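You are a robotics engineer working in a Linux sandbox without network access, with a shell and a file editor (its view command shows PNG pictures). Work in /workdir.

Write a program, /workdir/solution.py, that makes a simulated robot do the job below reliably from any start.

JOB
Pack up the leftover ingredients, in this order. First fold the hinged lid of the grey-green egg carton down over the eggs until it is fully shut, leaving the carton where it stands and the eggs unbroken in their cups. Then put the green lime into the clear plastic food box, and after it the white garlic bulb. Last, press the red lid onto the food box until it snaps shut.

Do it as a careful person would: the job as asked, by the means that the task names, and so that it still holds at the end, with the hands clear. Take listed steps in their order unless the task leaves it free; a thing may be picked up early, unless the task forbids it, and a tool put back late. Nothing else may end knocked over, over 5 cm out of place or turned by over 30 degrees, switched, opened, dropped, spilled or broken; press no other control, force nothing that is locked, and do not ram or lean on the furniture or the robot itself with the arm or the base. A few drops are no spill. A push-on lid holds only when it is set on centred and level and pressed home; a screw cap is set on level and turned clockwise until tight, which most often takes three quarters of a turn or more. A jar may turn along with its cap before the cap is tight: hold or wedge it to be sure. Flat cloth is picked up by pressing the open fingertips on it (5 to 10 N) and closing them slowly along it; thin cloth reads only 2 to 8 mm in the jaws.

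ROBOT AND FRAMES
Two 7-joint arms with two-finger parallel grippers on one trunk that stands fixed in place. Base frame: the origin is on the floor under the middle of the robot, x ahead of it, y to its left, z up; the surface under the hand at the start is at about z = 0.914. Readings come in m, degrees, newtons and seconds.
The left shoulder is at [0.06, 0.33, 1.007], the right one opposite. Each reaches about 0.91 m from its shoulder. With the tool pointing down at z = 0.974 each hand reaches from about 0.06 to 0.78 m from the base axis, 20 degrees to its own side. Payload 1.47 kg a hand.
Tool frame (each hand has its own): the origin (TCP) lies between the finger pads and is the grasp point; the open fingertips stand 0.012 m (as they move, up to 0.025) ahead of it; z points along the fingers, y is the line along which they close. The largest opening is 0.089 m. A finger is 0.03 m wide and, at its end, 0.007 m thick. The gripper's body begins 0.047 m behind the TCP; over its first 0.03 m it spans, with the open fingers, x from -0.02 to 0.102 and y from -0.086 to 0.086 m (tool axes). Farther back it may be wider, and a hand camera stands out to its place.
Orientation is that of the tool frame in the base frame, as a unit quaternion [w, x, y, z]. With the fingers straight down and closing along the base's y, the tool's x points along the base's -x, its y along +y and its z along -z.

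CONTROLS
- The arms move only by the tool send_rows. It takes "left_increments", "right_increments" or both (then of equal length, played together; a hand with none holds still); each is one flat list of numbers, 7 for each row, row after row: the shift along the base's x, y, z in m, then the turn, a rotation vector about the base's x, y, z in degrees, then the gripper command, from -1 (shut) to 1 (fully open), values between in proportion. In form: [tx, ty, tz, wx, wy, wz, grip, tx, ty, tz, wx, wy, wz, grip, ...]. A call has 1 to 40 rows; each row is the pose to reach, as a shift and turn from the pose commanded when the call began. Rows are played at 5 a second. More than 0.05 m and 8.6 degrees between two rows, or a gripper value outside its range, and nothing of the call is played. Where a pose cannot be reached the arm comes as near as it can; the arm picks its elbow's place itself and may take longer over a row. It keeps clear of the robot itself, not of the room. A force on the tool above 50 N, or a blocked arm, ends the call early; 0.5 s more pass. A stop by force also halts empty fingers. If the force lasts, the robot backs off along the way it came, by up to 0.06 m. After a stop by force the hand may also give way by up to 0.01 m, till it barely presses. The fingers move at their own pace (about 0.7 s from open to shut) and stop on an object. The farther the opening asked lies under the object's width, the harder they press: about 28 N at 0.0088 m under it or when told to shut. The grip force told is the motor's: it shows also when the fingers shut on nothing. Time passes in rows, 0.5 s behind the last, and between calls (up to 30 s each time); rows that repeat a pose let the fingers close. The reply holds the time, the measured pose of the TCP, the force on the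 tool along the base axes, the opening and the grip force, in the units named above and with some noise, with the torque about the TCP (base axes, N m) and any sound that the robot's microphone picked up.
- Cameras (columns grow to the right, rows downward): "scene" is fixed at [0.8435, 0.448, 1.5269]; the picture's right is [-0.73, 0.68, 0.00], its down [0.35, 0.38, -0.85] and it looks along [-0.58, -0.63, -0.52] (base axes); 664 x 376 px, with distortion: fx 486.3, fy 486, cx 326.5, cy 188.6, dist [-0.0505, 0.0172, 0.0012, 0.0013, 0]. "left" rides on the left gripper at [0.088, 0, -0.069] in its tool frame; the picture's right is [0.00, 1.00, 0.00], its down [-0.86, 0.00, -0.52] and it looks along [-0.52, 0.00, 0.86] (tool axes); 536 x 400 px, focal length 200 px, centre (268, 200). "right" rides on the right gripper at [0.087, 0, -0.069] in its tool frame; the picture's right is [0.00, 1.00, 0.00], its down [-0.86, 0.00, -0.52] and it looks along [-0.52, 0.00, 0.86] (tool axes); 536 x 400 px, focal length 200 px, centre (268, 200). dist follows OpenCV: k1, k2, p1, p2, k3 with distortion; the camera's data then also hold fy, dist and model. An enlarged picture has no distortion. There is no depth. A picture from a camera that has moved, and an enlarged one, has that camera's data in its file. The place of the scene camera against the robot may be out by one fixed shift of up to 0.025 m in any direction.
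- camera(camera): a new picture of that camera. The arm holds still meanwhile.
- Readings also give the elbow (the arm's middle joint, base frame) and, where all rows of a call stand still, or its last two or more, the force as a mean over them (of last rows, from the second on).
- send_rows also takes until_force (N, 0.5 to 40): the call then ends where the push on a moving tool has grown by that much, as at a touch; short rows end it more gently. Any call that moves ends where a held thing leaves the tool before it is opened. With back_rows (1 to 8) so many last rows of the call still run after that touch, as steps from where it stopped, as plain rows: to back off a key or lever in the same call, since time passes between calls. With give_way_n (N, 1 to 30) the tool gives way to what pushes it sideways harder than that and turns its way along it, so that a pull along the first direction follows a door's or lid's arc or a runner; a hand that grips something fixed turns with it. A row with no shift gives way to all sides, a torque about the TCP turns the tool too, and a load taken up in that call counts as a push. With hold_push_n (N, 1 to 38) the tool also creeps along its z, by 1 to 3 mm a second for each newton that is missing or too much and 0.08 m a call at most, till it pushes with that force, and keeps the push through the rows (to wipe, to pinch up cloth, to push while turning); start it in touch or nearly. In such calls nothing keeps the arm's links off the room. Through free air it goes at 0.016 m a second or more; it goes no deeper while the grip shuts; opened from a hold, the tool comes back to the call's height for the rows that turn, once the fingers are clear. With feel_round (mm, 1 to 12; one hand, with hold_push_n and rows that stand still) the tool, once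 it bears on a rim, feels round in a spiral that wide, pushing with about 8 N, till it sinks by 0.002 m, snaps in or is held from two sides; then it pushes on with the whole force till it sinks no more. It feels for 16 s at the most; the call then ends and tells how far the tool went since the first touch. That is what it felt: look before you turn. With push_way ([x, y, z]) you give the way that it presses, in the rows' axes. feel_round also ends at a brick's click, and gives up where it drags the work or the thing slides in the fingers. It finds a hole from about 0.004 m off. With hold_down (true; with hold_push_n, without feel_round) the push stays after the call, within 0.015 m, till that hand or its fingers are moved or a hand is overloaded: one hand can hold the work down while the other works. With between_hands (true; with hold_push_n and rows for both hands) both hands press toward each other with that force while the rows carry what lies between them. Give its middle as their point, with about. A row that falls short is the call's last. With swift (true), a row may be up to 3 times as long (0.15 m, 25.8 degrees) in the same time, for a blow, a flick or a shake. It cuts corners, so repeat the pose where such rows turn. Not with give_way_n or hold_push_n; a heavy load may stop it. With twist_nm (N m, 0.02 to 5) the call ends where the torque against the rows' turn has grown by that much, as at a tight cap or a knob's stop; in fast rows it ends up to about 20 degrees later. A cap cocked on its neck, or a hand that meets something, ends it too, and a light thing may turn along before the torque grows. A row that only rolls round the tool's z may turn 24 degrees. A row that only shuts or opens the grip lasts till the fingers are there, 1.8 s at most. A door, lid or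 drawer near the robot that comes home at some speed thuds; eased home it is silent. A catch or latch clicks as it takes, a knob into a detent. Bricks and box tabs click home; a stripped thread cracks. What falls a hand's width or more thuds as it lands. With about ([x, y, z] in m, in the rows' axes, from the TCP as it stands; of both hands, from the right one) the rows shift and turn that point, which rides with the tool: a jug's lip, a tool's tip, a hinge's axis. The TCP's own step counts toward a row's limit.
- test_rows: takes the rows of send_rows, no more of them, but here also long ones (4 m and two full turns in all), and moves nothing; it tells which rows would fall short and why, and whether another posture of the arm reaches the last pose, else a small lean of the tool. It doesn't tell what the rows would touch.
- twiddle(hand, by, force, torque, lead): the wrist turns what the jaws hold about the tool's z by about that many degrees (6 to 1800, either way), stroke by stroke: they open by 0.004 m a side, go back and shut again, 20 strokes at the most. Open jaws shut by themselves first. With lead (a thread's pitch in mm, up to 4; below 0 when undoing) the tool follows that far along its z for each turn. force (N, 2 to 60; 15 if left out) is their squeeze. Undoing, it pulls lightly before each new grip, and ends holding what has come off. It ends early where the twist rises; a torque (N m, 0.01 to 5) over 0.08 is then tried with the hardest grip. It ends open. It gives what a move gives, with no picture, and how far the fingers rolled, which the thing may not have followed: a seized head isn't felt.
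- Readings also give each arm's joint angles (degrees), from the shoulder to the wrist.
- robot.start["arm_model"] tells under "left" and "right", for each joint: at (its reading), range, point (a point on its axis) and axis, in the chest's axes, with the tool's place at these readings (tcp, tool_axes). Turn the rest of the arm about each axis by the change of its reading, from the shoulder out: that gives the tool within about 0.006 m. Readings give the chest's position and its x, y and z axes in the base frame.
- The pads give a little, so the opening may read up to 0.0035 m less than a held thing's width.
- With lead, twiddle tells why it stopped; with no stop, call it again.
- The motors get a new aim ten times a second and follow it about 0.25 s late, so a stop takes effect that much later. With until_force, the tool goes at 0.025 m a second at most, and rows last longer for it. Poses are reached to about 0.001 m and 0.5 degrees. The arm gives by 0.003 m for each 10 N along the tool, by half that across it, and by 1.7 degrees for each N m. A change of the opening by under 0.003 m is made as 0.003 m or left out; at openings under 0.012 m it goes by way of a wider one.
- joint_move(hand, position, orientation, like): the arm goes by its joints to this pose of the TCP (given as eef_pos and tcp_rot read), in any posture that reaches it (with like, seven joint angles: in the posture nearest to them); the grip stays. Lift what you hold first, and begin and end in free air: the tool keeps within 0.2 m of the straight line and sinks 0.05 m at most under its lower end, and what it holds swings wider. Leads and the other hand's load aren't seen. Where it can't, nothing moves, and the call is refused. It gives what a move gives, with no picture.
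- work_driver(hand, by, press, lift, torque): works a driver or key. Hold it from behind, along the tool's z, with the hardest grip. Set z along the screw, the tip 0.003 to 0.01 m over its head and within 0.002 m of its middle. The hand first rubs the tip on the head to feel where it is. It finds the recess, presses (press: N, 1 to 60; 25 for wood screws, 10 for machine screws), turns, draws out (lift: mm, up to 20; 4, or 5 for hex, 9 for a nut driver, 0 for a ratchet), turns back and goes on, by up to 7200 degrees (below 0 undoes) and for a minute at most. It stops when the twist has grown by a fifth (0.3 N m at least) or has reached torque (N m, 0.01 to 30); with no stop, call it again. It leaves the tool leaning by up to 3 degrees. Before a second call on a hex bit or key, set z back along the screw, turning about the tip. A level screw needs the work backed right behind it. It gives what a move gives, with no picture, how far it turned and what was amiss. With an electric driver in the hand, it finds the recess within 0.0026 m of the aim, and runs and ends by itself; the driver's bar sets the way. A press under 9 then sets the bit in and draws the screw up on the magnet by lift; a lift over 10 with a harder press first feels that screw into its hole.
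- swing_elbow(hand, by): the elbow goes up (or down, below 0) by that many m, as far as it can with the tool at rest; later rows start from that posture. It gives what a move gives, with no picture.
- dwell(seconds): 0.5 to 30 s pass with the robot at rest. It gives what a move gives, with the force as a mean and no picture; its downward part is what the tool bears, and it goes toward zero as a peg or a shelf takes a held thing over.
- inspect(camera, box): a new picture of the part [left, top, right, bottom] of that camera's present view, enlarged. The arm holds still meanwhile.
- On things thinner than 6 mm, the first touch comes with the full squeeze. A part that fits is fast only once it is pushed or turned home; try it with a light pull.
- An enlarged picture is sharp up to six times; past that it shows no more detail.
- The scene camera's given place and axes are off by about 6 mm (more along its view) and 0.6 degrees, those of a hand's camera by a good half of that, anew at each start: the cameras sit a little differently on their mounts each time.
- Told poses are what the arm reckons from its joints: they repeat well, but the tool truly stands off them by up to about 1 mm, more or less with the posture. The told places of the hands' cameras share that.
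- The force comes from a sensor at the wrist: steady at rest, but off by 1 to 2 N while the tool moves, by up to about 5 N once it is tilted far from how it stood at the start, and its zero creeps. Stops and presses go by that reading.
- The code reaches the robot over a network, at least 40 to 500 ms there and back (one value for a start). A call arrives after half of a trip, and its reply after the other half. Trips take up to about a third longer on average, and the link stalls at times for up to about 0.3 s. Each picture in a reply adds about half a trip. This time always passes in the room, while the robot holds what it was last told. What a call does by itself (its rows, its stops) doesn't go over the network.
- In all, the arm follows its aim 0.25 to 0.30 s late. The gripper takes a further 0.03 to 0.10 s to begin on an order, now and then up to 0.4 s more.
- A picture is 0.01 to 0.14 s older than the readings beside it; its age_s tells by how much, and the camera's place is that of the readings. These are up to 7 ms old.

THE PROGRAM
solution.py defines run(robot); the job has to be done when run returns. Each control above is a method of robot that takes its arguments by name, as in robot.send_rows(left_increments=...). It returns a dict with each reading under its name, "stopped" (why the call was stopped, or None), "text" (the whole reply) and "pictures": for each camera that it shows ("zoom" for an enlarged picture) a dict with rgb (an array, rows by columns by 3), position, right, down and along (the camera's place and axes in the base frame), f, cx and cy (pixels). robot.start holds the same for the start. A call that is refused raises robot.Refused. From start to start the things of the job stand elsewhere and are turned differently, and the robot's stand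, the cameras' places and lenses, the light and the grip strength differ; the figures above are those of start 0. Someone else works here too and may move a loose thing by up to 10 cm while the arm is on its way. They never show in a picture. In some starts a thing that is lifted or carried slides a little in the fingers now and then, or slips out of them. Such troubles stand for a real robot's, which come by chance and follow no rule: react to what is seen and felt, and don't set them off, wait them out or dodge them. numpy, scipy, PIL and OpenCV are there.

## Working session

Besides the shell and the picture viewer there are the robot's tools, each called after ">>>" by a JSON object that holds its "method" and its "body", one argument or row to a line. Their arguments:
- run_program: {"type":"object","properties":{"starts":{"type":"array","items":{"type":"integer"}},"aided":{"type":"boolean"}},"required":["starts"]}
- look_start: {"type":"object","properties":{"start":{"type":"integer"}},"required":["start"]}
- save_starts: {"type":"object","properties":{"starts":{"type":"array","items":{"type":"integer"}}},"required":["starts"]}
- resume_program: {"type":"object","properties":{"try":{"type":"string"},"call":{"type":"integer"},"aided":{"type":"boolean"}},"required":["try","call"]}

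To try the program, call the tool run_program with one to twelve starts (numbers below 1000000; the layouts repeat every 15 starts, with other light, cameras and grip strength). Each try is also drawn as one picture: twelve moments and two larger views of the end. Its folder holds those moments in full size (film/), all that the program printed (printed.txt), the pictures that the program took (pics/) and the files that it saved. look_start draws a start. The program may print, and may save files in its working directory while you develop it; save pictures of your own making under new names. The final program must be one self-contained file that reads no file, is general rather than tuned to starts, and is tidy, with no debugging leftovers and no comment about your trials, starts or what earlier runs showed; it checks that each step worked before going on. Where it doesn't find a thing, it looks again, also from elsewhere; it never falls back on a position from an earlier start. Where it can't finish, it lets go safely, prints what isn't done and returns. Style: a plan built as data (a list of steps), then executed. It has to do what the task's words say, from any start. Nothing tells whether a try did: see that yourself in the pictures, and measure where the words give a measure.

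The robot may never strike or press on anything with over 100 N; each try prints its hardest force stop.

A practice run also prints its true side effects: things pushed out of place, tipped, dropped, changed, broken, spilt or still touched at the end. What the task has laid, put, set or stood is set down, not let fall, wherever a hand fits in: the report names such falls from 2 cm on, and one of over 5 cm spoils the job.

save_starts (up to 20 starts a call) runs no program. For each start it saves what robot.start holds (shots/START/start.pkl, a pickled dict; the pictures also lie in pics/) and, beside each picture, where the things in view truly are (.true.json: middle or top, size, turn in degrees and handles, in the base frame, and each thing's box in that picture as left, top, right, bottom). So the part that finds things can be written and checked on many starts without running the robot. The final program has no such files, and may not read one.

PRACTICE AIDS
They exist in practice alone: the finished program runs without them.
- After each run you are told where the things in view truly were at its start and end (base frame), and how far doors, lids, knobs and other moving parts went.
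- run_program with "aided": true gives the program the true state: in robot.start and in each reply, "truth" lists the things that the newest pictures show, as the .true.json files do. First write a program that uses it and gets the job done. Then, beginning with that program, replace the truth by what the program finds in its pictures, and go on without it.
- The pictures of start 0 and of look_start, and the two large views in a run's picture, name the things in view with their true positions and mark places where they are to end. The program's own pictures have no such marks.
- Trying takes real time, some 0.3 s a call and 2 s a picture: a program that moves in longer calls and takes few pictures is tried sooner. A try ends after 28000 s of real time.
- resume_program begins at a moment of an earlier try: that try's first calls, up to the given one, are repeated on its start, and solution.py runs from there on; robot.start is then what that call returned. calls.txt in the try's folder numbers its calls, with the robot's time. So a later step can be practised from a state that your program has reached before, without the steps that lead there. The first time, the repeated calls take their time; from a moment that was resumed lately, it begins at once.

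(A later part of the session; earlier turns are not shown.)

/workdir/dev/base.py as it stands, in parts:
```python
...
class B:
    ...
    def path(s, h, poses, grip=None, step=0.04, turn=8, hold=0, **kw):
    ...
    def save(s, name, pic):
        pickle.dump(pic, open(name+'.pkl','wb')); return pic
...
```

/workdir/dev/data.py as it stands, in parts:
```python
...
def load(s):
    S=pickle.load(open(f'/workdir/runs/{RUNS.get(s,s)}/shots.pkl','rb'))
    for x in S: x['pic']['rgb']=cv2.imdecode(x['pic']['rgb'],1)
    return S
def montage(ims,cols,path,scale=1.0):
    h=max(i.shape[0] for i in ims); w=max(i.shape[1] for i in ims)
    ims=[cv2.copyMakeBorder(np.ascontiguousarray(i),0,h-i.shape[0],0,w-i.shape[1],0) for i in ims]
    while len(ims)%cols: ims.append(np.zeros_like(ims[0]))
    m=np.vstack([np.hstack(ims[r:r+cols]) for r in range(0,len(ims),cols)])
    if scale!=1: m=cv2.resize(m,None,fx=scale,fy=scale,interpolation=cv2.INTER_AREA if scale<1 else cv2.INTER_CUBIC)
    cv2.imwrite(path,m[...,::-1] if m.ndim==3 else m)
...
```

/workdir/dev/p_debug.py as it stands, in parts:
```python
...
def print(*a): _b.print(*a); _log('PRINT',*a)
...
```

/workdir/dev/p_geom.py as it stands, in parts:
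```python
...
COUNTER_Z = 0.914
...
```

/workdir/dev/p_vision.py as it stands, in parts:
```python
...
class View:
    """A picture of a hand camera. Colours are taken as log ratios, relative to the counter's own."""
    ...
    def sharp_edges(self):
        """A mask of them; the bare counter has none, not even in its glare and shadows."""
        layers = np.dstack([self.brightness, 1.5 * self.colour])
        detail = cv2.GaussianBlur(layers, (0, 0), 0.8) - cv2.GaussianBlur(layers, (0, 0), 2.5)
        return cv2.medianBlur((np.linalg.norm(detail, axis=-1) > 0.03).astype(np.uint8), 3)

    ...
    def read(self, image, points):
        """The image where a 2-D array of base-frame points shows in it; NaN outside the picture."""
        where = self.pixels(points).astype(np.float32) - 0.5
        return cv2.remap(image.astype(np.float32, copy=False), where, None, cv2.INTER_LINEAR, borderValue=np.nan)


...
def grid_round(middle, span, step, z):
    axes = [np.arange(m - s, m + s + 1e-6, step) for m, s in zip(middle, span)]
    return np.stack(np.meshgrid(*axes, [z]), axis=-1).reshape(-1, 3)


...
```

```bash
cd /workdir; cut -c1-200 runs/016_start30/log.txt | sed -n 1,70p; ls runs/016_start30/pics | head -40
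```

```text
  2     2     ! left [0.4451, 0.1933, 1.2157] [18.4, -6.4, 1.0, 82.4, 0.1, 104.1, -109.1] 1.304 ['taken']
  2     2 carton_in  -> [(0.4313 0.1293 0.9140 y-89.8 t0.0) 75.5479]
  4     6     ! left [0.4247, 0.1356, 1.1547] [15.9, -10.5, 10.6, 97.1, 1.7, 93.2, -21.4] 1.3041 ['taken']
  4     6 carton_in  -> [(0.4309 0.1290 0.9140 y-90.1 t0.0) 74.9054]
  6     9     ! left [0.5355, 0.1288, 1.1269] [14.4, 9.4, 9.9, 79.4, -1.8, 91.2, 23.7] 1.2883 ['taken']
  6     9 carton_in  -> [(0.4261 0.1289 0.9140 y-90.3 t0.0) 76.1213]
  8    19     ! left [0.4114, 0.1289, 1.0394] [16.3, -14.4, 11.9, 119.7, 3.3, 74.8, 26.8] 1.3041 ['heard: click']
 10    24 feel left 0.0094 at (0.4051 0.1292 1.0089 y-0.1 t0.1) -> True
 13    28     ! left [0.4248, 0.1354, 1.1551] [19.7, -10.3, 7.3, 96.9, 1.3, 93.3, -21.6] 1.3049 ['taken']
 13    28 carton_in  -> [(0.4310 0.1306 0.9140 y-89.5 t0.0) 3.3442]
 16    34     ! right [0.461, -0.0958, 1.2649] [35.0, 8.4, -5.5, 56.3, 0.5, 111.2, -85.7] 1.2891 ['taken']
 16    34       truth lime [0.513, -0.328, 0.937] 107.0 0
 16    34       truth food box [0.541, -0.059, 0.944] -68.0 0
 16    34       truth garlic bulb [0.594, -0.337, 0.94] 65.0 0
 16    34       truth lid [0.32, -0.09, 0.922] -90.0 0
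 16    34       truth egg box [0.43, 0.13, 0.931] -90.0 0
 16    34 recognise food box -> 0.31 (0.7313 -0.2222 0.9140 y13.5 t0.0)
 16    34 recognise red lid -> 1.00 (0.3160 -0.0904 0.9140 y89.6 t0.0)
 16    34 recognise lime -> 0.98 (0.5072 -0.3266 0.9140 y101.8 t0.0)
 16    34 recognise garlic bulb -> 0.28 (0.6597 -0.0681 0.9140 y135.0 t0.0)
 18    39     ! right [0.2862, -0.09, 1.0459] [30.4, -30.0, 12.8, 131.1, 6.4, 78.5, 40.5] 1.286 ['taken']
 18    39 recognise red lid -> 0.97 (0.3202 -0.0851 0.9140 y89.8 t0.0)
 20    44     ! right [0.3266, -0.0912, 1.1184] [55.1, -22.5, -10.2, 113.7, -3.8, 88.8, -87.7] 1.297 ['taken']
 22    48     ! right [0.2943, -0.1098, 1.0269] [36.5, -30.8, 5.4, 135.3, 2.8, 75.7, -2.8] 1.2851 ['taken']
 24    51     ! right [0.3014, -0.0653, 1.0577] [19.2, -25.9, 22.9, 124.7, 9.6, 79.6, 85.3] 1.2921 ['taken']
 24    51 calibrate  -> [[ 0.0057  0.      0.0007 -0.0018 -0.005   0.0021] 0.0001]
 26    57     ! right [0.4611, -0.096, 1.264] [26.7, 8.4, 4.5, 56.4, -1.0, 111.3, -84.9] 1.2891 ['taken']
 26    57 recognise food box -> 0.33 (0.1729 -0.2703 0.9140 y88.3 t0.0)
 26    57 recognise garlic bulb -> 0.29 (0.6616 -0.0607 0.9140 y89.9 t0.0)
 28    59     ! right [0.5028, -0.3214, 1.2652] [8.4, 9.1, -9.2, 54.1, 1.7, 117.1, -86.2] 1.288 ['taken']
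 28    59 recognise food box -> 0.26 (0.1752 -0.2864 0.9140 y90.5 t0.0)
 28    59 recognise garlic bulb -> 0.24 (0.1809 -0.3552 0.9140 y135.6 t0.0)
 30    65     ! right [0.4993, -0.24, 1.2641] [21.8, 7.5, -12.5, 57.0, 2.2, 113.9, 83.9] 1.2909 ['taken']
 30    65 recognise food box -> 0.45 (0.1715 -0.2126 0.9140 y88.6 t0.0)
 30    65 recognise garlic bulb -> 0.26 (0.8016 0.2068 0.9140 y90.8 t0.0)
 32    69     ! right [0.142, -0.2111, 1.0924] [49.4, -65.2, 2.1, 140.5, 2.2, 104.6, 52.4] 1.1778 ['taken']
 32    69 recognise food box -> 0.32 (0.1528 -0.2447 0.9140 y89.6 t0.0)
 34    74     ! right [0.3765, 0.0552, 1.259] [77.9, 10.5, -34.2, 58.3, 6.6, 103.8, -109.6] 1.2871 ['taken']
 34    74 recognise food box -> 0.29 (0.1680 -0.1719 0.9140 y89.6 t0.0)
 34    74 recognise garlic bulb -> 0.21 (0.1768 -0.2294 0.9140 y45.9 t0.0)
 35    79     ! right [0.4625, -0.5131, 1.2642] [30.9, 16.7, -77.1, 57.0, 18.6, 116.9, -97.4] 1.2838 []
 36    79     ! right [0.4625, -0.5131, 1.2642] [30.9, 16.7, -77.1, 57.0, 18.6, 116.9, -97.4] 1.2838 ['taken']
 36    79 recognise food box -> 0.39 (0.1746 -0.3680 0.9140 y89.1 t0.0)
 36    79 recognise garlic bulb -> 0.23 (0.1943 -0.3779 0.9140 y90.8 t0.0)
 36    79 PRINT put the lime into the food box: the food box is not in sight
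 38    82     ! right [0.4613, -0.0953, 1.264] [68.9, 12.0, -49.9, 55.9, 10.1, 112.0, -91.4] 1.2872 ['taken']
 38    82 recognise food box -> 0.41 (0.7390 -0.2123 0.9140 y90.1 t0.0)
 38    82 recognise garlic bulb -> 0.27 (0.6640 -0.0355 0.9140 y134.9 t0.0)
 40    86     ! right [0.5025, -0.3212, 1.2644] [48.3, 14.5, -64.4, 55.0, 14.7, 117.7, -94.5] 1.285 ['taken']
 40    86 recognise food box -> 0.27 (0.1708 -0.2867 0.9140 y96.5 t0.0)
 40    86 recognise garlic bulb -> 0.23 (0.6641 -0.2183 0.9140 y44.7 t0.0)
 41    91     ! right [0.5002, -0.2409, 1.2652] [65.5, 28.8, -96.4, 54.2, 35.8, 122.0, 63.8] 1.267 []
 42    91     ! right [0.5002, -0.2409, 1.2652] [65.5, 28.8, -96.4, 54.2, 35.8, 122.0, 63.8] 1.267 ['taken']
 42    91 recognise food box -> 0.34 (0.8166 0.2157 0.9140 y77.4 t0.0)
 42    91 recognise garlic bulb -> 0.26 (0.8011 0.2056 0.9140 y90.2 t0.0)
 44    98     ! right [0.376, 0.0563, 1.2585] [95.9, 15.2, -60.8, 57.9, 15.0, 104.9, -114.4] 1.2829 ['taken']
 44    98 recognise food box -> 0.29 (0.1681 -0.1474 0.9140 y89.7 t0.0)
 44    98 recognise garlic bulb -> 0.21 (0.1771 -0.2286 0.9140 y90.0 t0.0)
 45   103     ! right [0.4634, -0.5135, 1.2641] [100.6, -26.3, -87.1, 54.7, -31.9, 121.7, -65.1] 1.2709 []
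 46   103     ! right [0.4634, -0.5135, 1.2641] [100.6, -26.3, -87.1, 54.7, -31.9, 121.7, -65.1] 1.2709 ['taken']
 46   103 recognise food box -> 0.39 (0.1749 -0.3681 0.9140 y90.2 t0.0)
 46   103 recognise garlic bulb -> 0.27 (0.1933 -0.3776 0.9140 y44.6 t0.0)
 46   103 PRINT put the lime into the food box: the food box is not in sight
 47   107     ! right [0.4613, -0.0962, 1.2647] [156.5, -20.7, -98.5, 55.9, -25.1, 114.6, -70.7] 1.2779 []
 48   107     ! right [0.4613, -0.0962, 1.2647] [156.5, -20.7, -98.5, 55.9, -25.1, 114.6, -70.7] 1.2779 ['taken']
 48   107 recognise food box -> 0.31 (0.7386 -0.2216 0.9140 y90.0 t0.0)
 48   107 recognise garlic bulb -> 0.33 (0.6632 -0.0616 0.9140 y44.6 t0.0)
 49   110     ! right [0.5028, -0.3192, 1.265] [131.3, -20.9, -101.6, 52.7, -24.0, 120.9, -70.0] 1.277 []
 50   110     ! right [0.5028, -0.3192, 1.265] [131.3, -20.9, -101.6, 52.7, -24.0, 120.9, -70.0] 1.277 ['taken']
 50   110 recognise food box -> 0.29 (0.1748 -0.1838 0.9140 y89.3 t0.0)
000_left.json
000_left.png
000_right.json
000_right.png
000_scene.json
000_scene.png
002_left.json
002_left.png
005_left.json
005_left.png
007_left.json
007_left.png
017_left.json
017_left.png
021_right.json
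021_right.png
024_right.json
024_right.png
026_right.json
026_right.png
029_right.json
029_right.png
032_right.json
032_right.png
035_right.json
035_right.png
037_right.json
037_right.png
040_right.json
040_right.png
042_right.json
042_right.png
045_right.json
045_right.png
047_right.json
047_right.png
050_right.json
050_right.png
053_right.json
053_right.png
```

```bash
cd /workdir; for r in runs/015_* runs/016_*; do echo -n "$r: "; grep "recognise food box" $r/log.txt | awk '{printf "%s ", $7}'; echo; done; for r in runs/015_* runs/016_*; do echo -n "$r: "; grep "recognise garlic" $r/log.txt | awk '{printf "%s ", $7}'; echo -n " | "; grep "recognise lime" $r/log.txt | awk '{printf "%s ", $6}'; echo -n " | "; grep "recognise red" $r/log.txt | awk '{printf "%s ", $7}'; echo; done
```

```text
runs/015_start19: 0.84 0.99 0.95 0.98 0.98 0.98 
runs/015_start22: 0.49 0.80 0.80 0.81 0.77 0.82 0.81 
runs/015_start28: 0.91 0.93 0.89 0.90 0.93 0.92 0.91 0.90 0.92 
runs/015_start8: 0.86 0.94 0.89 0.92 0.93 0.90 
runs/016_start30: 0.31 0.33 0.26 0.45 0.32 0.29 0.39 0.41 0.27 0.34 0.29 0.39 0.31 0.29 0.46 0.23 0.28 0.41 0.30 0.32 0.48 0.23 0.28 0.39 0.99 0.28 0.31 0.51 0.28 0.29 0.36 0.30 0.29 0.47 0.18 0.27 0.40 0.31 0.31 0.47 0.24 0.28 0.39 0.28 0.28 0.45 0.27 0.29 0.31 
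runs/016_start31: 0.48 0.60 0.60 0.59 0.62 0.61 
runs/016_start32: 0.60 0.75 0.77 0.73 0.75 0.74 
runs/016_start33: 0.76 0.96 0.97 0.96 0.96 0.96 0.97 
runs/016_start34: 0.84 0.98 0.98 0.99 0.99 0.98 
runs/016_start35: 0.65 0.94 0.95 0.93 0.90 0.93 
runs/016_start36: 0.62 0.96 0.91 0.93 0.94 0.93 
runs/016_start39: 0.92 0.96 0.95 0.97 0.97 0.96 
runs/016_start40: 0.72 0.79 0.83 0.83 0.79 0.79 
runs/016_start41: 0.67 0.86 0.86 0.89 0.85 0.85 
runs/016_start42: 0.91 0.92 0.92 0.94 0.94 0.92 
runs/016_start44: 0.54 0.93 0.93 0.94 0.92 0.93 
runs/015_start19: 0.87 0.91  | 0.97 0.99  | 0.99 0.96 0.95 0.99 0.99 
runs/015_start22: 0.88 0.91 0.91  | 0.75 0.98  | 0.99 0.97 0.97 0.99 0.98 
runs/015_start28: 0.49 0.86  | 0.98 0.99  | 0.98 0.98 0.98 0.99 0.99 0.97 0.97 0.98 0.98 
runs/015_start8: 0.96 0.90  | 0.97 0.95  | 0.75 0.99 0.98 0.99 0.99 
runs/016_start30: 0.28 0.29 0.24 0.26 0.21 0.23 0.27 0.23 0.26 0.21 0.27 0.33 0.25 0.25 0.19 0.24 0.29 0.25 0.25 0.18 0.26 0.61  | 0.98  | 1.00 0.97 
runs/016_start31: 0.95 0.92  | 0.98 0.98  | 0.99 0.97 0.97 0.99 0.99 
runs/016_start32: 0.96 0.88  | 0.98 0.98  | 1.00 0.98 0.97 1.00 1.00 
runs/016_start33: 0.75 0.91  | 0.96 0.98  | 1.00 0.97 0.97 0.93 1.00 1.00 
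runs/016_start34: 0.80 0.92  | 0.95 0.98  | 1.00 0.97 0.98 1.00 1.00 
runs/016_start35: 0.94 0.90  | 0.98 0.98  | 1.00 0.97 0.96 0.00 0.94 0.98 0.97 0.97 
runs/016_start36: 0.60 0.84  | 0.98 0.98  | 0.99 0.98 0.97 1.00 1.00 
runs/016_start39: 0.94 0.92  | 0.98 0.96  | 0.98 0.97 0.97 1.00 1.00 
runs/016_start40: 0.88 0.91  | 0.93 0.98  | 0.90 0.94 0.93 0.99 0.99 
runs/016_start41: 0.97 0.90  | 0.98 0.99  | 0.99 0.98 0.98 0.99 0.99 
runs/016_start42: 0.80 0.92  | 0.98 0.98  | 0.99 0.96 0.98 0.99 0.99 
runs/016_start44: 0.94 0.93  | 0.95 0.99  | 0.98 0.96 0.98 0.96 0.96 
```

```bash
cd /workdir; cat dev/data.py dev/vis.py; python3 -c "
import cv2,numpy as np
fs=['021_right','035_right','037_right','040_right']
ims=[cv2.imread('runs/016_start30/pics/%s.png'%f) for f in fs]
cv2.imwrite('/tmp/a.png',np.vstack([np.hstack(ims[:2]),np.hstack(ims[2:])]))
"; cat runs/016_start30/pics/021_right.json; cat runs/016_start30/calls.txt | sed -n 10,30p | cut -c1-150
```

```text
import pickle,glob,cv2,numpy as np
RUNS={0:'012_start0',1:'013_start1',3:'013_start3',6:'013_start6',8:'013_start8',9:'013_start9',14:'013_start14'}
RUNS.update({s:f'014_start{s}' for s in (17,19,20,22,25,26,27,28)})
def load(s):
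    S=pickle.load(open(f'/workdir/runs/{RUNS.get(s,s)}/shots.pkl','rb'))
    for x in S: x['pic']['rgb']=cv2.imdecode(x['pic']['rgb'],1)
    return S
def montage(ims,cols,path,scale=1.0):
    h=max(i.shape[0] for i in ims); w=max(i.shape[1] for i in ims)
    ims=[cv2.copyMakeBorder(np.ascontiguousarray(i),0,h-i.shape[0],0,w-i.shape[1],0) for i in ims]
    while len(ims)%cols: ims.append(np.zeros_like(ims[0]))
    m=np.vstack([np.hstack(ims[r:r+cols]) for r in range(0,len(ims),cols)])
    if scale!=1: m=cv2.resize(m,None,fx=scale,fy=scale,interpolation=cv2.INTER_AREA if scale<1 else cv2.INTER_CUBIC)
    cv2.imwrite(path,m[...,::-1] if m.ndim==3 else m)
def label(im,t):
    im=im.copy(); cv2.putText(im,str(t),(4,16),0,0.55,(255,255,0),2); return im
from data import *
exec(''.join(open(f'/workdir/dev/p_{n}.py').read() for n in ('geom','vision','arm','job')))
TH={'lime':LIME,'garlic bulb':GARLIC,'food box':BOX,'lid':LID}
def tpose(x,name):
    t=x['truth'][name]; return standing(*t['centre'][:2],t['yaw'],t['foot_top_z'][0])
def draw(view,rgb,thing,pose,col=(0,255,255),k=1,off=(0,0)):
    P=view.pixels(pose.to_base(thing.shape.outline(pose.to_own(view.camera.pos))))
    for p in P: cv2.circle(rgb,tuple((((p-off)*k-0.5)*16).round().astype(int)),16,col,-1,cv2.LINE_AA,4)
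def crop(view,rgb,thing,pose,k=3,half=(65,50)):
    c=view.pixels(pose.pos+UP*thing.shape.height/2).round().astype(int)
    im=cv2.copyMakeBorder(rgb,300,300,300,300,0)[c[1]+300-half[1]:c[1]+300+half[1],c[0]+300-half[0]:c[0]+300+half[0]]
    im=cv2.resize(im,None,fx=k,fy=k,interpolation=cv2.INTER_CUBIC); draw(view,im,thing,pose,k=k,off=c-half); return im
{"position": [0.419, -0.0189, 1.3328], "right": [0.8998, 0.4304, 0.0716], "down": [0.3355, -0.7873, 0.5173], "along": [0.279, -0.4414, -0.8528], "f": 199.5, "cx": 268.0, "cy": 200.0, "age_s": 0.025}10 24.2 s send_rows
11 26.3 s send_rows
12 28.4 s send_rows
13 28.6 s camera
14 31.5 s send_rows
15 34.0 s send_rows
16 34.2 s camera
17 38.9 s send_rows
18 39.1 s camera
19 43.8 s send_rows
20 44.0 s camera
21 47.5 s send_rows
22 47.7 s camera
23 51.1 s send_rows
24 51.3 s camera
25 56.6 s send_rows
26 56.8 s camera
27 59.0 s send_rows
28 59.1 s camera
29 64.7 s send_rows
30 64.9 s camera
```

View /tmp/a.png

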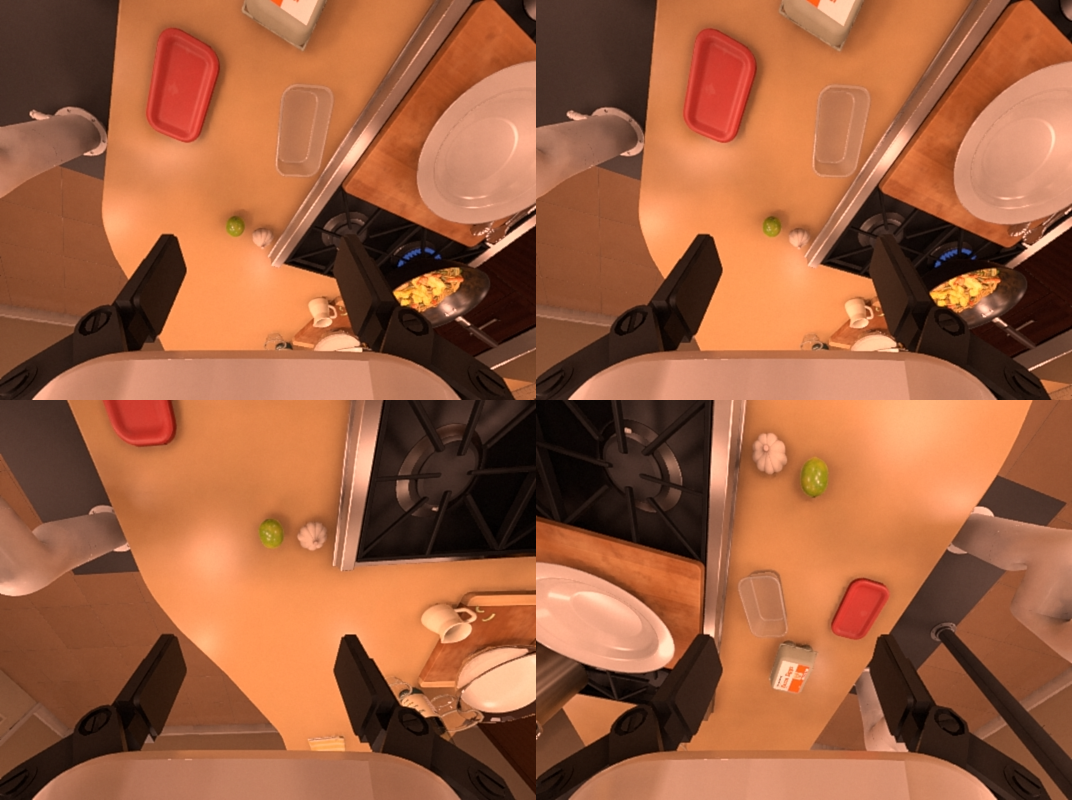

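```bash
cd /workdir; cat > dev/pics.py <<'E'
import json,glob,cv2,numpy as np,os
def picture(path):
    j=json.load(open(path[:-4]+'.json')); j['rgb']=np.ascontiguousarray(cv2.imread(path)[...,::-1]); return j
def run_pics(run,cam='right'):
    return sorted(glob.glob(f'/workdir/runs/{run}/pics/*_{cam}.png'))
E
cd dev; python3 - <<'E'
from vis import *
from pics import *
import re
for run in sorted(os.listdir('../runs')):
    if not run.startswith(('015','016')): continue
    out=[]
    for cam in('left','right'):
        p=picture(run_pics(run,cam)[1])
        logs=np.log(cv2.GaussianBlur(p['rgb'].astype(np.float32),(0,0),0.7)+8); col=logs[...,:2]-logs[...,1:]
        v=View(p,np.zeros(6))
        used=(col-v.colour)[0,0]
        spots=grid_round((0.42,-0.1),(0.08,0.2),0.01,COUNTER_Z)
        true=[np.nanmedian(v.read(np.ascontiguousarray(col[...,k]),spots[None])) for k in (0,1)]
        out.append('%s used %.2f %.2f  counter %.2f %.2f'%(cam,*used,*true))
    print(run,out)
E
```

```text
015_start19 ['left used 0.23 0.38  counter 0.24 0.38', 'right used 0.20 0.36  counter 0.21 0.36']
015_start22 ['left used 0.23 0.40  counter 0.24 0.41', 'right used 0.24 0.39  counter 0.24 0.38']
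015_start28 ['left used 0.23 0.36  counter 0.23 0.36', 'right used 0.23 0.34  counter 0.23 0.34']
015_start8 ['left used 0.20 0.36  counter 0.22 0.36', 'right used 0.22 0.38  counter 0.22 0.35']
016_start30 ['left used 0.24 0.36  counter 0.23 0.37', 'right used 0.40 0.27  counter 0.51 0.52']
016_start31 ['left used 0.20 0.35  counter 0.20 0.35', 'right used 0.25 0.36  counter 0.26 0.34']
016_start32 ['left used 0.25 0.37  counter 0.26 0.37', 'right used 0.21 0.30  counter 0.21 0.29']
016_start33 ['left used 0.21 0.34  counter 0.22 0.34', 'right used 0.18 0.32  counter 0.19 0.31']
016_start34 ['left used 0.21 0.35  counter 0.21 0.36', 'right used 0.17 0.34  counter 0.17 0.34']
016_start35 ['left used 0.22 0.40  counter 0.22 0.41', 'right used 0.27 0.43  counter 0.28 0.42']
016_start36 ['left used 0.16 0.33  counter 0.16 0.33', 'right used 0.21 0.36  counter 0.22 0.36']
016_start39 ['left used 0.24 0.38  counter 0.24 0.38', 'right used 0.18 0.34  counter 0.17 0.30']
016_start40 ['left used 0.30 0.41  counter 0.30 0.42', 'right used 0.28 0.40  counter 0.28 0.40']
016_start41 ['left used 0.24 0.39  counter 0.25 0.40', 'right used 0.23 0.36  counter 0.23 0.36']
016_start42 ['left used 0.13 0.29  counter 0.13 0.30', 'right used 0.21 0.33  counter 0.21 0.32']
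016_start44 ['left used 0.18 0.32  counter 0.19 0.33', 'right used 0.21 0.34  counter 0.21 0.34']
```

>>> {"method": "save_starts", "body": {
  "starts": [100,101,102,103,104,105,106,107,108,109,110,111,112,113,114,115,116,117,118,119]
}}

```text
shots/100: start.pkl, pics/000_scene.true.json, pics/000_right.true.json, pics/000_left.true.json
shots/101: start.pkl, pics/000_scene.true.json, pics/000_right.true.json, pics/000_left.true.json
shots/102: start.pkl, pics/000_scene.true.json, pics/000_right.true.json, pics/000_left.true.json
shots/103: start.pkl, pics/000_scene.true.json, pics/000_right.true.json, pics/000_left.true.json
shots/104: start.pkl, pics/000_scene.true.json, pics/000_right.true.json, pics/000_left.true.json
shots/105: start.pkl, pics/000_scene.true.json, pics/000_right.true.json, pics/000_left.true.json
shots/106: start.pkl, pics/000_scene.true.json, pics/000_right.true.json, pics/000_left.true.json
shots/107: start.pkl, pics/000_scene.true.json, pics/000_right.true.json, pics/000_left.true.json
shots/108: start.pkl, pics/000_scene.true.json, pics/000_right.true.json, pics/000_left.true.json
shots/109: start.pkl, pics/000_scene.true.json, pics/000_right.true.json, pics/000_left.true.json
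shots/110: start.pkl, pics/000_scene.true.json, pics/000_right.true.json, pics/000_left.true.json
shots/111: start.pkl, pics/000_scene.true.json, pics/000_right.true.json, pics/000_left.true.json
shots/112: start.pkl, pics/000_scene.true.json, pics/000_right.true.json, pics/000_left.true.json
shots/113: start.pkl, pics/000_scene.true.json, pics/000_right.true.json, pics/000_left.true.json
shots/114: start.pkl, pics/000_scene.true.json, pics/000_right.true.json, pics/000_left.true.json
shots/115: start.pkl, pics/000_scene.true.json, pics/000_right.true.json, pics/000_left.true.json
shots/116: start.pkl, pics/000_scene.true.json, pics/000_right.true.json, pics/000_left.true.json
shots/117: start.pkl, pics/000_scene.true.json, pics/000_right.true.json, pics/000_left.true.json
shots/118: start.pkl, pics/000_scene.true.json, pics/000_right.true.json, pics/000_left.true.json
shots/119: start.pkl, pics/000_scene.true.json, pics/000_right.true.json, pics/000_left.true.json
```

>>> {"method": "save_starts", "body": {
  "starts": [120,121,122,123,124,125,126,127,128,129,130,131,132,133,134,135,136,137,138,139]
}}

```text
shots/120: start.pkl, pics/000_scene.true.json, pics/000_right.true.json, pics/000_left.true.json
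shots/121: start.pkl, pics/000_scene.true.json, pics/000_right.true.json, pics/000_left.true.json
shots/122: start.pkl, pics/000_scene.true.json, pics/000_right.true.json, pics/000_left.true.json
shots/123: start.pkl, pics/000_scene.true.json, pics/000_right.true.json, pics/000_left.true.json
shots/124: start.pkl, pics/000_scene.true.json, pics/000_right.true.json, pics/000_left.true.json
shots/125: start.pkl, pics/000_scene.true.json, pics/000_right.true.json, pics/000_left.true.json
shots/126: start.pkl, pics/000_scene.true.json, pics/000_right.true.json, pics/000_left.true.json
shots/127: start.pkl, pics/000_scene.true.json, pics/000_right.true.json, pics/000_left.true.json
shots/128: start.pkl, pics/000_scene.true.json, pics/000_right.true.json, pics/000_left.true.json
shots/129: start.pkl, pics/000_scene.true.json, pics/000_right.true.json, pics/000_left.true.json
shots/130: start.pkl, pics/000_scene.true.json, pics/000_right.true.json, pics/000_left.true.json
shots/131: start.pkl, pics/000_scene.true.json, pics/000_right.true.json, pics/000_left.true.json
shots/132: start.pkl, pics/000_scene.true.json, pics/000_right.true.json, pics/000_left.true.json
shots/133: start.pkl, pics/000_scene.true.json, pics/000_right.true.json, pics/000_left.true.json
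shots/134: start.pkl, pics/000_scene.true.json, pics/000_right.true.json, pics/000_left.true.json
shots/135: start.pkl, pics/000_scene.true.json, pics/000_right.true.json, pics/000_left.true.json
shots/136: start.pkl, pics/000_scene.true.json, pics/000_right.true.json, pics/000_left.true.json
shots/137: start.pkl, pics/000_scene.true.json, pics/000_right.true.json, pics/000_left.true.json
shots/138: start.pkl, pics/000_scene.true.json, pics/000_right.true.json, pics/000_left.true.json
shots/139: start.pkl, pics/000_scene.true.json, pics/000_right.true.json, pics/000_left.true.json
```

>>> {"method": "save_starts", "body": {
  "starts": [140,141,142,143,144,145,146,147,148,149,150,151,152,153,154,155,156,157,158,159]
}}

```text
shots/140: start.pkl, pics/000_scene.true.json, pics/000_right.true.json, pics/000_left.true.json
shots/141: start.pkl, pics/000_scene.true.json, pics/000_right.true.json, pics/000_left.true.json
shots/142: start.pkl, pics/000_scene.true.json, pics/000_right.true.json, pics/000_left.true.json
shots/143: start.pkl, pics/000_scene.true.json, pics/000_right.true.json, pics/000_left.true.json
shots/144: start.pkl, pics/000_scene.true.json, pics/000_right.true.json, pics/000_left.true.json
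shots/145: start.pkl, pics/000_scene.true.json, pics/000_right.true.json, pics/000_left.true.json
shots/146: start.pkl, pics/000_scene.true.json, pics/000_right.true.json, pics/000_left.true.json
shots/147: start.pkl, pics/000_scene.true.json, pics/000_right.true.json, pics/000_left.true.json
shots/148: start.pkl, pics/000_scene.true.json, pics/000_right.true.json, pics/000_left.true.json
shots/149: start.pkl, pics/000_scene.true.json, pics/000_right.true.json, pics/000_left.true.json
shots/150: start.pkl, pics/000_scene.true.json, pics/000_right.true.json, pics/000_left.true.json
shots/151: start.pkl, pics/000_scene.true.json, pics/000_right.true.json, pics/000_left.true.json
shots/152: start.pkl, pics/000_scene.true.json, pics/000_right.true.json, pics/000_left.true.json
shots/153: start.pkl, pics/000_scene.true.json, pics/000_right.true.json, pics/000_left.true.json
shots/154: start.pkl, pics/000_scene.true.json, pics/000_right.true.json, pics/000_left.true.json
shots/155: start.pkl, pics/000_scene.true.json, pics/000_right.true.json, pics/000_left.true.json
shots/156: start.pkl, pics/000_scene.true.json, pics/000_right.true.json, pics/000_left.true.json
shots/157: start.pkl, pics/000_scene.true.json, pics/000_right.true.json, pics/000_left.true.json
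shots/158: start.pkl, pics/000_scene.true.json, pics/000_right.true.json, pics/000_left.true.json
shots/159: start.pkl, pics/000_scene.true.json, pics/000_right.true.json, pics/000_left.true.json
```

>>> {"method": "save_starts", "body": {
  "starts": [160,161,162,163,164,165,166,167,168,169,170,171,172,173,174,175,176,177,178,179]
}}

```text
shots/160: start.pkl, pics/000_scene.true.json, pics/000_right.true.json, pics/000_left.true.json
shots/161: start.pkl, pics/000_scene.true.json, pics/000_right.true.json, pics/000_left.true.json
shots/162: start.pkl, pics/000_scene.true.json, pics/000_right.true.json, pics/000_left.true.json
shots/163: start.pkl, pics/000_scene.true.json, pics/000_right.true.json, pics/000_left.true.json
shots/164: start.pkl, pics/000_scene.true.json, pics/000_right.true.json, pics/000_left.true.json
shots/165: start.pkl, pics/000_scene.true.json, pics/000_right.true.json, pics/000_left.true.json
shots/166: start.pkl, pics/000_scene.true.json, pics/000_right.true.json, pics/000_left.true.json
shots/167: start.pkl, pics/000_scene.true.json, pics/000_right.true.json, pics/000_left.true.json
shots/168: start.pkl, pics/000_scene.true.json, pics/000_right.true.json, pics/000_left.true.json
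shots/169: start.pkl, pics/000_scene.true.json, pics/000_right.true.json, pics/000_left.true.json
shots/170: start.pkl, pics/000_scene.true.json, pics/000_right.true.json, pics/000_left.true.json
shots/171: start.pkl, pics/000_scene.true.json, pics/000_right.true.json, pics/000_left.true.json
shots/172: start.pkl, pics/000_scene.true.json, pics/000_right.true.json, pics/000_left.true.json
shots/173: start.pkl, pics/000_scene.true.json, pics/000_right.true.json, pics/000_left.true.json
shots/174: start.pkl, pics/000_scene.true.json, pics/000_right.true.json, pics/000_left.true.json
shots/175: start.pkl, pics/000_scene.true.json, pics/000_right.true.json, pics/000_left.true.json
shots/176: start.pkl, pics/000_scene.true.json, pics/000_right.true.json, pics/000_left.true.json
shots/177: start.pkl, pics/000_scene.true.json, pics/000_right.true.json, pics/000_left.true.json
shots/178: start.pkl, pics/000_scene.true.json, pics/000_right.true.json, pics/000_left.true.json
shots/179: start.pkl, pics/000_scene.true.json, pics/000_right.true.json, pics/000_left.true.json
```

```bash
cd /workdir/dev; cat > t14.py <<'E'
from vis import *
from pics import *
rows=[]
for s in range(100,180):
    st=pickle.load(open(f'../shots/{s}/start.pkl','rb'))
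    for cam in('left','right'):
        p=st['pictures'][cam]
        logs=np.log(cv2.GaussianBlur(p['rgb'].astype(np.float32),(0,0),0.7)+8); col=logs[...,:2]-logs[...,1:]
        v=View(p,np.zeros(6))
        spots=grid_round((0.42,-0.1),(0.16,0.45),0.01,COUNTER_Z)
        rd=lambda im: v.read(np.ascontiguousarray(im),spots[None])[0]
        true=[np.nanmedian(rd(col[...,k])) for k in (0,1)]
        rgb=[np.nanmedian(rd(p['rgb'][...,k])) for k in range(3)]
        body=np.median(col[365:395,200:340].reshape(-1,2),axis=0)
        g=p['rgb'][...,1].astype(np.float32); noise=np.nanmedian(rd(np.abs(g-cv2.GaussianBlur(g,(0,0),2))))*1.48
        edge=np.nanmean(rd(v.sharp_edges()))
        gb=cv2.GaussianBlur(g,(0,0),0.7); sharp=np.percentile(np.hypot(*np.gradient(gb[230:340,100:440]))/np.percentile(gb[230:340,100:440],80),99.5)
        rows.append((s,cam=='right',*true,*body,*rgb,noise,edge,sharp,np.nanmean(rd(p['rgb'][...,0]>=254))))
R=np.array(rows); np.set_printoptions(precision=2,suppress=True,linewidth=200)
print('s right c0 c1 body0 body1 R G B noise edge sharp sat')
print(np.percentile(R,[0,2,10,50,90,98,100],axis=0))
for k,n in ((2,'c0'),(3,'c1'),(7,'G'),(9,'noise'),(11,'sharp'),(12,'sat')):
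    o=np.argsort(R[:,k]); print(n); print(R[np.r_[o[:4],o[-4:]]])
np.save('/tmp/R.npy',R)
E
python3 t14.py
```

```text
s right c0 c1 body0 body1 R G B noise edge sharp sat
[[100.     0.     0.17   0.3    0.    -0.02 125.36  98.11  64.98   0.85   0.15   0.26   0.  ]
 [101.18   0.     0.18   0.31   0.01  -0.01 138.14 107.31  71.17   0.97   0.16   0.28   0.  ]
 [107.9    0.     0.2    0.33   0.03   0.01 151.1  118.67  81.37   1.06   0.19   0.31   0.  ]
 [139.5    0.5    0.22   0.35   0.06   0.04 171.3  135.05  92.56   1.56   0.21   0.37   0.  ]
 [171.1    1.     0.25   0.39   0.19   0.18 190.82 151.85 105.3    2.55   0.25   0.42   0.  ]
 [177.82   1.     0.28   0.4    0.24   0.26 203.94 162.93 113.67   2.93   0.28   0.48   0.01]
 [179.     1.     0.31   0.44   0.49   0.29 214.97 167.68 117.41   3.08   0.31   0.51   0.04]]
c0
[[152.     1.     0.17   0.31   0.    -0.02 176.48 147.14 105.09   1.18   0.19   0.38   0.  ]
 [151.     1.     0.17   0.32   0.16   0.21 177.5  144.59 101.13   1.74   0.19   0.41   0.  ]
 [157.     0.     0.17   0.33   0.    -0.01 185.63 153.   107.05   1.58   0.22   0.32   0.  ]
 [176.     0.     0.18   0.3    0.    -0.02 150.   124.3   89.5    1.11   0.22   0.33   0.  ]
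 [169.     0.     0.28   0.41   0.11   0.08 202.83 149.67  97.8    1.41   0.26   0.32   0.  ]
 [173.     0.     0.29   0.39   0.12   0.07 190.78 139.97  93.98   1.63   0.27   0.32   0.  ]
 [117.     1.     0.29   0.39   0.12   0.06 195.79 140.87  93.11   2.79   0.19   0.35   0.  ]
 [133.     0.     0.31   0.4    0.14   0.08 160.99 116.12  75.03   1.85   0.23   0.41   0.  ]]
c1
[[176.     0.     0.18   0.3    0.    -0.02 150.   124.3   89.5    1.11   0.22   0.33   0.  ]
 [152.     1.     0.17   0.31   0.    -0.02 176.48 147.14 105.09   1.18   0.19   0.38   0.  ]
 [114.     0.     0.22   0.31   0.06  -0.01 168.88 135.86  99.98   2.81   0.21   0.37   0.  ]
 [165.     1.     0.18   0.31   0.02  -0.01 182.18 150.13 109.     0.98   0.22   0.29   0.  ]
 [133.     0.     0.31   0.4    0.14   0.08 160.99 116.12  75.03   1.85   0.23   0.41   0.  ]
 [137.     0.     0.25   0.4    0.09   0.07 177.09 134.73  88.29   1.04   0.23   0.37   0.  ]
 [169.     0.     0.28   0.41   0.11   0.08 202.83 149.67  97.8    1.41   0.26   0.32   0.  ]
 [110.     0.     0.21   0.44   0.04   0.11 182.08 144.48  90.86   2.17   0.23   0.28   0.  ]]
G
[[132.     0.     0.23   0.38   0.09   0.09 125.36  98.11  64.98   2.27   0.2    0.42   0.  ]
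 [117.     0.     0.2    0.33   0.03   0.01 129.27 102.4   70.28   2.4    0.22   0.33   0.  ]
 [136.     0.     0.25   0.37   0.09   0.08 142.42 106.34  69.47   1.7    0.28   0.38   0.  ]
 [168.     0.     0.22   0.32   0.07   0.03 138.   107.06  74.56   2.44   0.19   0.27   0.  ]
 [168.     1.     0.2    0.32   0.03   0.   202.17 163.21 116.76   1.59   0.18   0.39   0.  ]
 [100.     0.     0.2    0.33   0.03   0.   204.18 165.05 117.38   2.54   0.24   0.34   0.  ]
 [124.     1.     0.2    0.34   0.13   0.13 206.04 166.76 117.41   2.12   0.21   0.37   0.01]
 [115.     0.     0.24   0.39   0.07   0.05 214.97 167.68 111.15   2.1    0.22   0.34   0.01]]
noise
[[147.     1.     0.27   0.37   0.22   0.16 166.69 123.15  82.     0.85   0.15   0.26   0.  ]
 [163.     1.     0.22   0.37   0.05   0.03 188.06 148.25 102.52   0.94   0.2    0.35   0.  ]
 [138.     0.     0.21   0.35   0.04   0.03 202.39 158.85 109.03   0.95   0.17   0.36   0.04]
 [112.     0.     0.21   0.34   0.05   0.03 155.17 121.87  83.35   0.96   0.23   0.39   0.  ]
 [116.     1.     0.24   0.37   0.07   0.03 189.62 147.12 100.02   2.94   0.21   0.4    0.  ]
 [111.     1.     0.23   0.35   0.06   0.03 187.6  144.18  97.72   3.02   0.21   0.42   0.  ]
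 [124.     0.     0.19   0.32   0.02   0.   180.66 147.57 106.94   3.04   0.25   0.37   0.  ]
 [165.     0.     0.23   0.33   0.06   0.02 181.69 143.61 102.36   3.08   0.25   0.37   0.  ]]
sharp
[[147.     1.     0.27   0.37   0.22   0.16 166.69 123.15  82.     0.85   0.15   0.26   0.  ]
 [111.     0.     0.22   0.34   0.06   0.04 165.99 130.    89.2    1.87   0.19   0.26   0.  ]
 [168.     0.     0.22   0.32   0.07   0.03 138.   107.06  74.56   2.44   0.19   0.27   0.  ]
 [162.     1.     0.19   0.33   0.12   0.11 182.05 146.72 101.86   2.83   0.19   0.28   0.  ]
 [109.     1.     0.24   0.39   0.08   0.06 169.7  132.66  88.55   1.97   0.22   0.48   0.  ]
 [108.     0.     0.2    0.35   0.05   0.04 138.78 111.26  76.33   2.89   0.23   0.48   0.  ]
 [144.     1.     0.23   0.36   0.13   0.12 187.99 148.62 102.     1.4    0.21   0.49   0.  ]
 [125.     0.     0.22   0.34   0.24   0.24 158.42 124.34  85.     1.08   0.29   0.51   0.  ]]
sat
[[100.     0.     0.2    0.33   0.03   0.   204.18 165.05 117.38   2.54   0.24   0.34   0.  ]
 [100.     1.     0.21   0.34   0.18   0.21 187.81 151.28 105.62   2.55   0.16   0.37   0.  ]
 [101.     0.     0.2    0.34   0.04   0.01 146.11 116.33  81.52   2.04   0.27   0.43   0.  ]
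 [101.     1.     0.23   0.37   0.18   0.15 179.35 140.44  94.5    2.48   0.21   0.34   0.  ]
 [150.     1.     0.23   0.37   0.16   0.15 205.75 161.66 109.31   1.94   0.25   0.35   0.01]
 [115.     0.     0.24   0.39   0.07   0.05 214.97 167.68 111.15   2.1    0.22   0.34   0.01]
 [131.     0.     0.2    0.33   0.05   0.03 202.6  160.88 114.22   2.33   0.27   0.39   0.03]
 [138.     0.     0.21   0.35   0.04   0.03 202.39 158.85 109.03   0.95   0.17   0.36   0.04]]
```

```bash
cd /workdir/dev; python3 - <<'E'
from vis import *
from pics import *
for run in ('016_start30','016_start40','016_start35'):
  out=[]
  for f in run_pics(run,'right')[:26]:
        p=picture(f)
        logs=np.log(cv2.GaussianBlur(p['rgb'].astype(np.float32),(0,0),0.7)+8); col=logs[...,:2]-logs[...,1:]
        v=View(p,np.zeros(6))
        spots=grid_round((0.42,-0.1),(0.16,0.45),0.01,COUNTER_Z)
        rd=lambda im: v.read(np.ascontiguousarray(im),spots[None])[0]
        true=[np.nanmedian(rd(col[...,k])) for k in (0,1)]
        out.append('%s %.2f %.2f G%.0f'%(f[-13:-10],*true,np.nanmedian(rd(p['rgb'][...,1]))))
  print(run,' | '.join(out))
ims=[picture(f'../runs/016_start30/pics/000_{c}.png')['rgb'] for c in('left','right')]
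montage(ims,2,'/tmp/a.png')
E
```

```text
016_start30 000 0.51 0.52 G120 | 021 0.51 0.51 G130 | 024 0.51 0.48 G115 | 026 0.51 0.51 G139 | 029 0.51 0.52 G130 | 032 0.51 0.42 G113 | 035 0.50 0.51 G134 | 037 0.50 0.50 G134 | 040 0.50 0.49 G128 | 042 0.52 0.53 G128 | 045 0.51 0.52 G129 | 047 0.51 0.51 G142 | 050 0.51 0.51 G128 | 053 0.49 0.50 G145 | 056 0.50 0.49 G130 | 059 0.51 0.52 G128 | 061 0.51 0.51 G141 | 064 0.51 0.51 G135 | 066 0.50 0.50 G125 | 069 0.50 0.50 G132 | 071 0.52 0.53 G120 | 074 0.51 0.52 G126 | 076 0.51 0.51 G139 | 079 0.51 0.52 G129 | 081 0.50 0.50 G134 | 084 0.50 0.49 G135
016_start40 000 0.28 0.40 G154 | 021 0.28 0.39 G147 | 024 0.29 0.36 G134 | 027 0.28 0.39 G136 | 029 0.28 0.39 G148 | 032 0.30 0.40 G123 | 034 0.27 0.35 G153 | 037 0.28 0.39 G162 | 039 0.28 0.37 G141 | 046 0.27 0.36 G136 | 055 0.27 0.34 G151 | 057 0.27 0.34 G152 | 060 0.27 0.33 G165 | 062 0.26 0.31 G132 | 069 0.26 0.30 G143 | 078 0.27 0.35 G149 | 080 0.29 0.36 G121 | 084 0.27 0.34 G149 | 086 0.28 0.28 G117 | 092 0.29 0.32 G98 | 095 0.30 0.19 G106 | 107 0.27 0.32 G151 | 109 0.28 0.29 G124 | 120 0.27 0.30 G141
016_start35 000 0.28 0.43 G146 | 022 0.27 0.42 G138 | 025 0.27 0.37 G143 | 028 0.27 0.41 G157 | 030 0.27 0.41 G147 | 033 0.27 0.36 G131 | 036 0.25 0.31 G136 | 038 0.27 0.39 G141 | 041 0.26 0.40 G149 | 048 0.23 0.32 G144 | 057 0.25 0.32 G148 | 059 0.25 0.33 G133 | 062 0.27 0.40 G132 | 064 0.27 0.38 G152 | 071 0.22 0.25 G127 | 081 0.25 0.33 G146 | 083 0.27 0.39 G141 | 087 0.25 0.33 G139 | 089 0.27 0.32 G117 | 095 0.28 0.25 G64 | 098 0.25 0.33 G144 | 102 0.27 0.40 G151 | 106 0.27 0.42 G158 | 109 0.26 0.36 G153 | 112 0.25 0.33 G143 | 121 0.25 0.34 G148
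```

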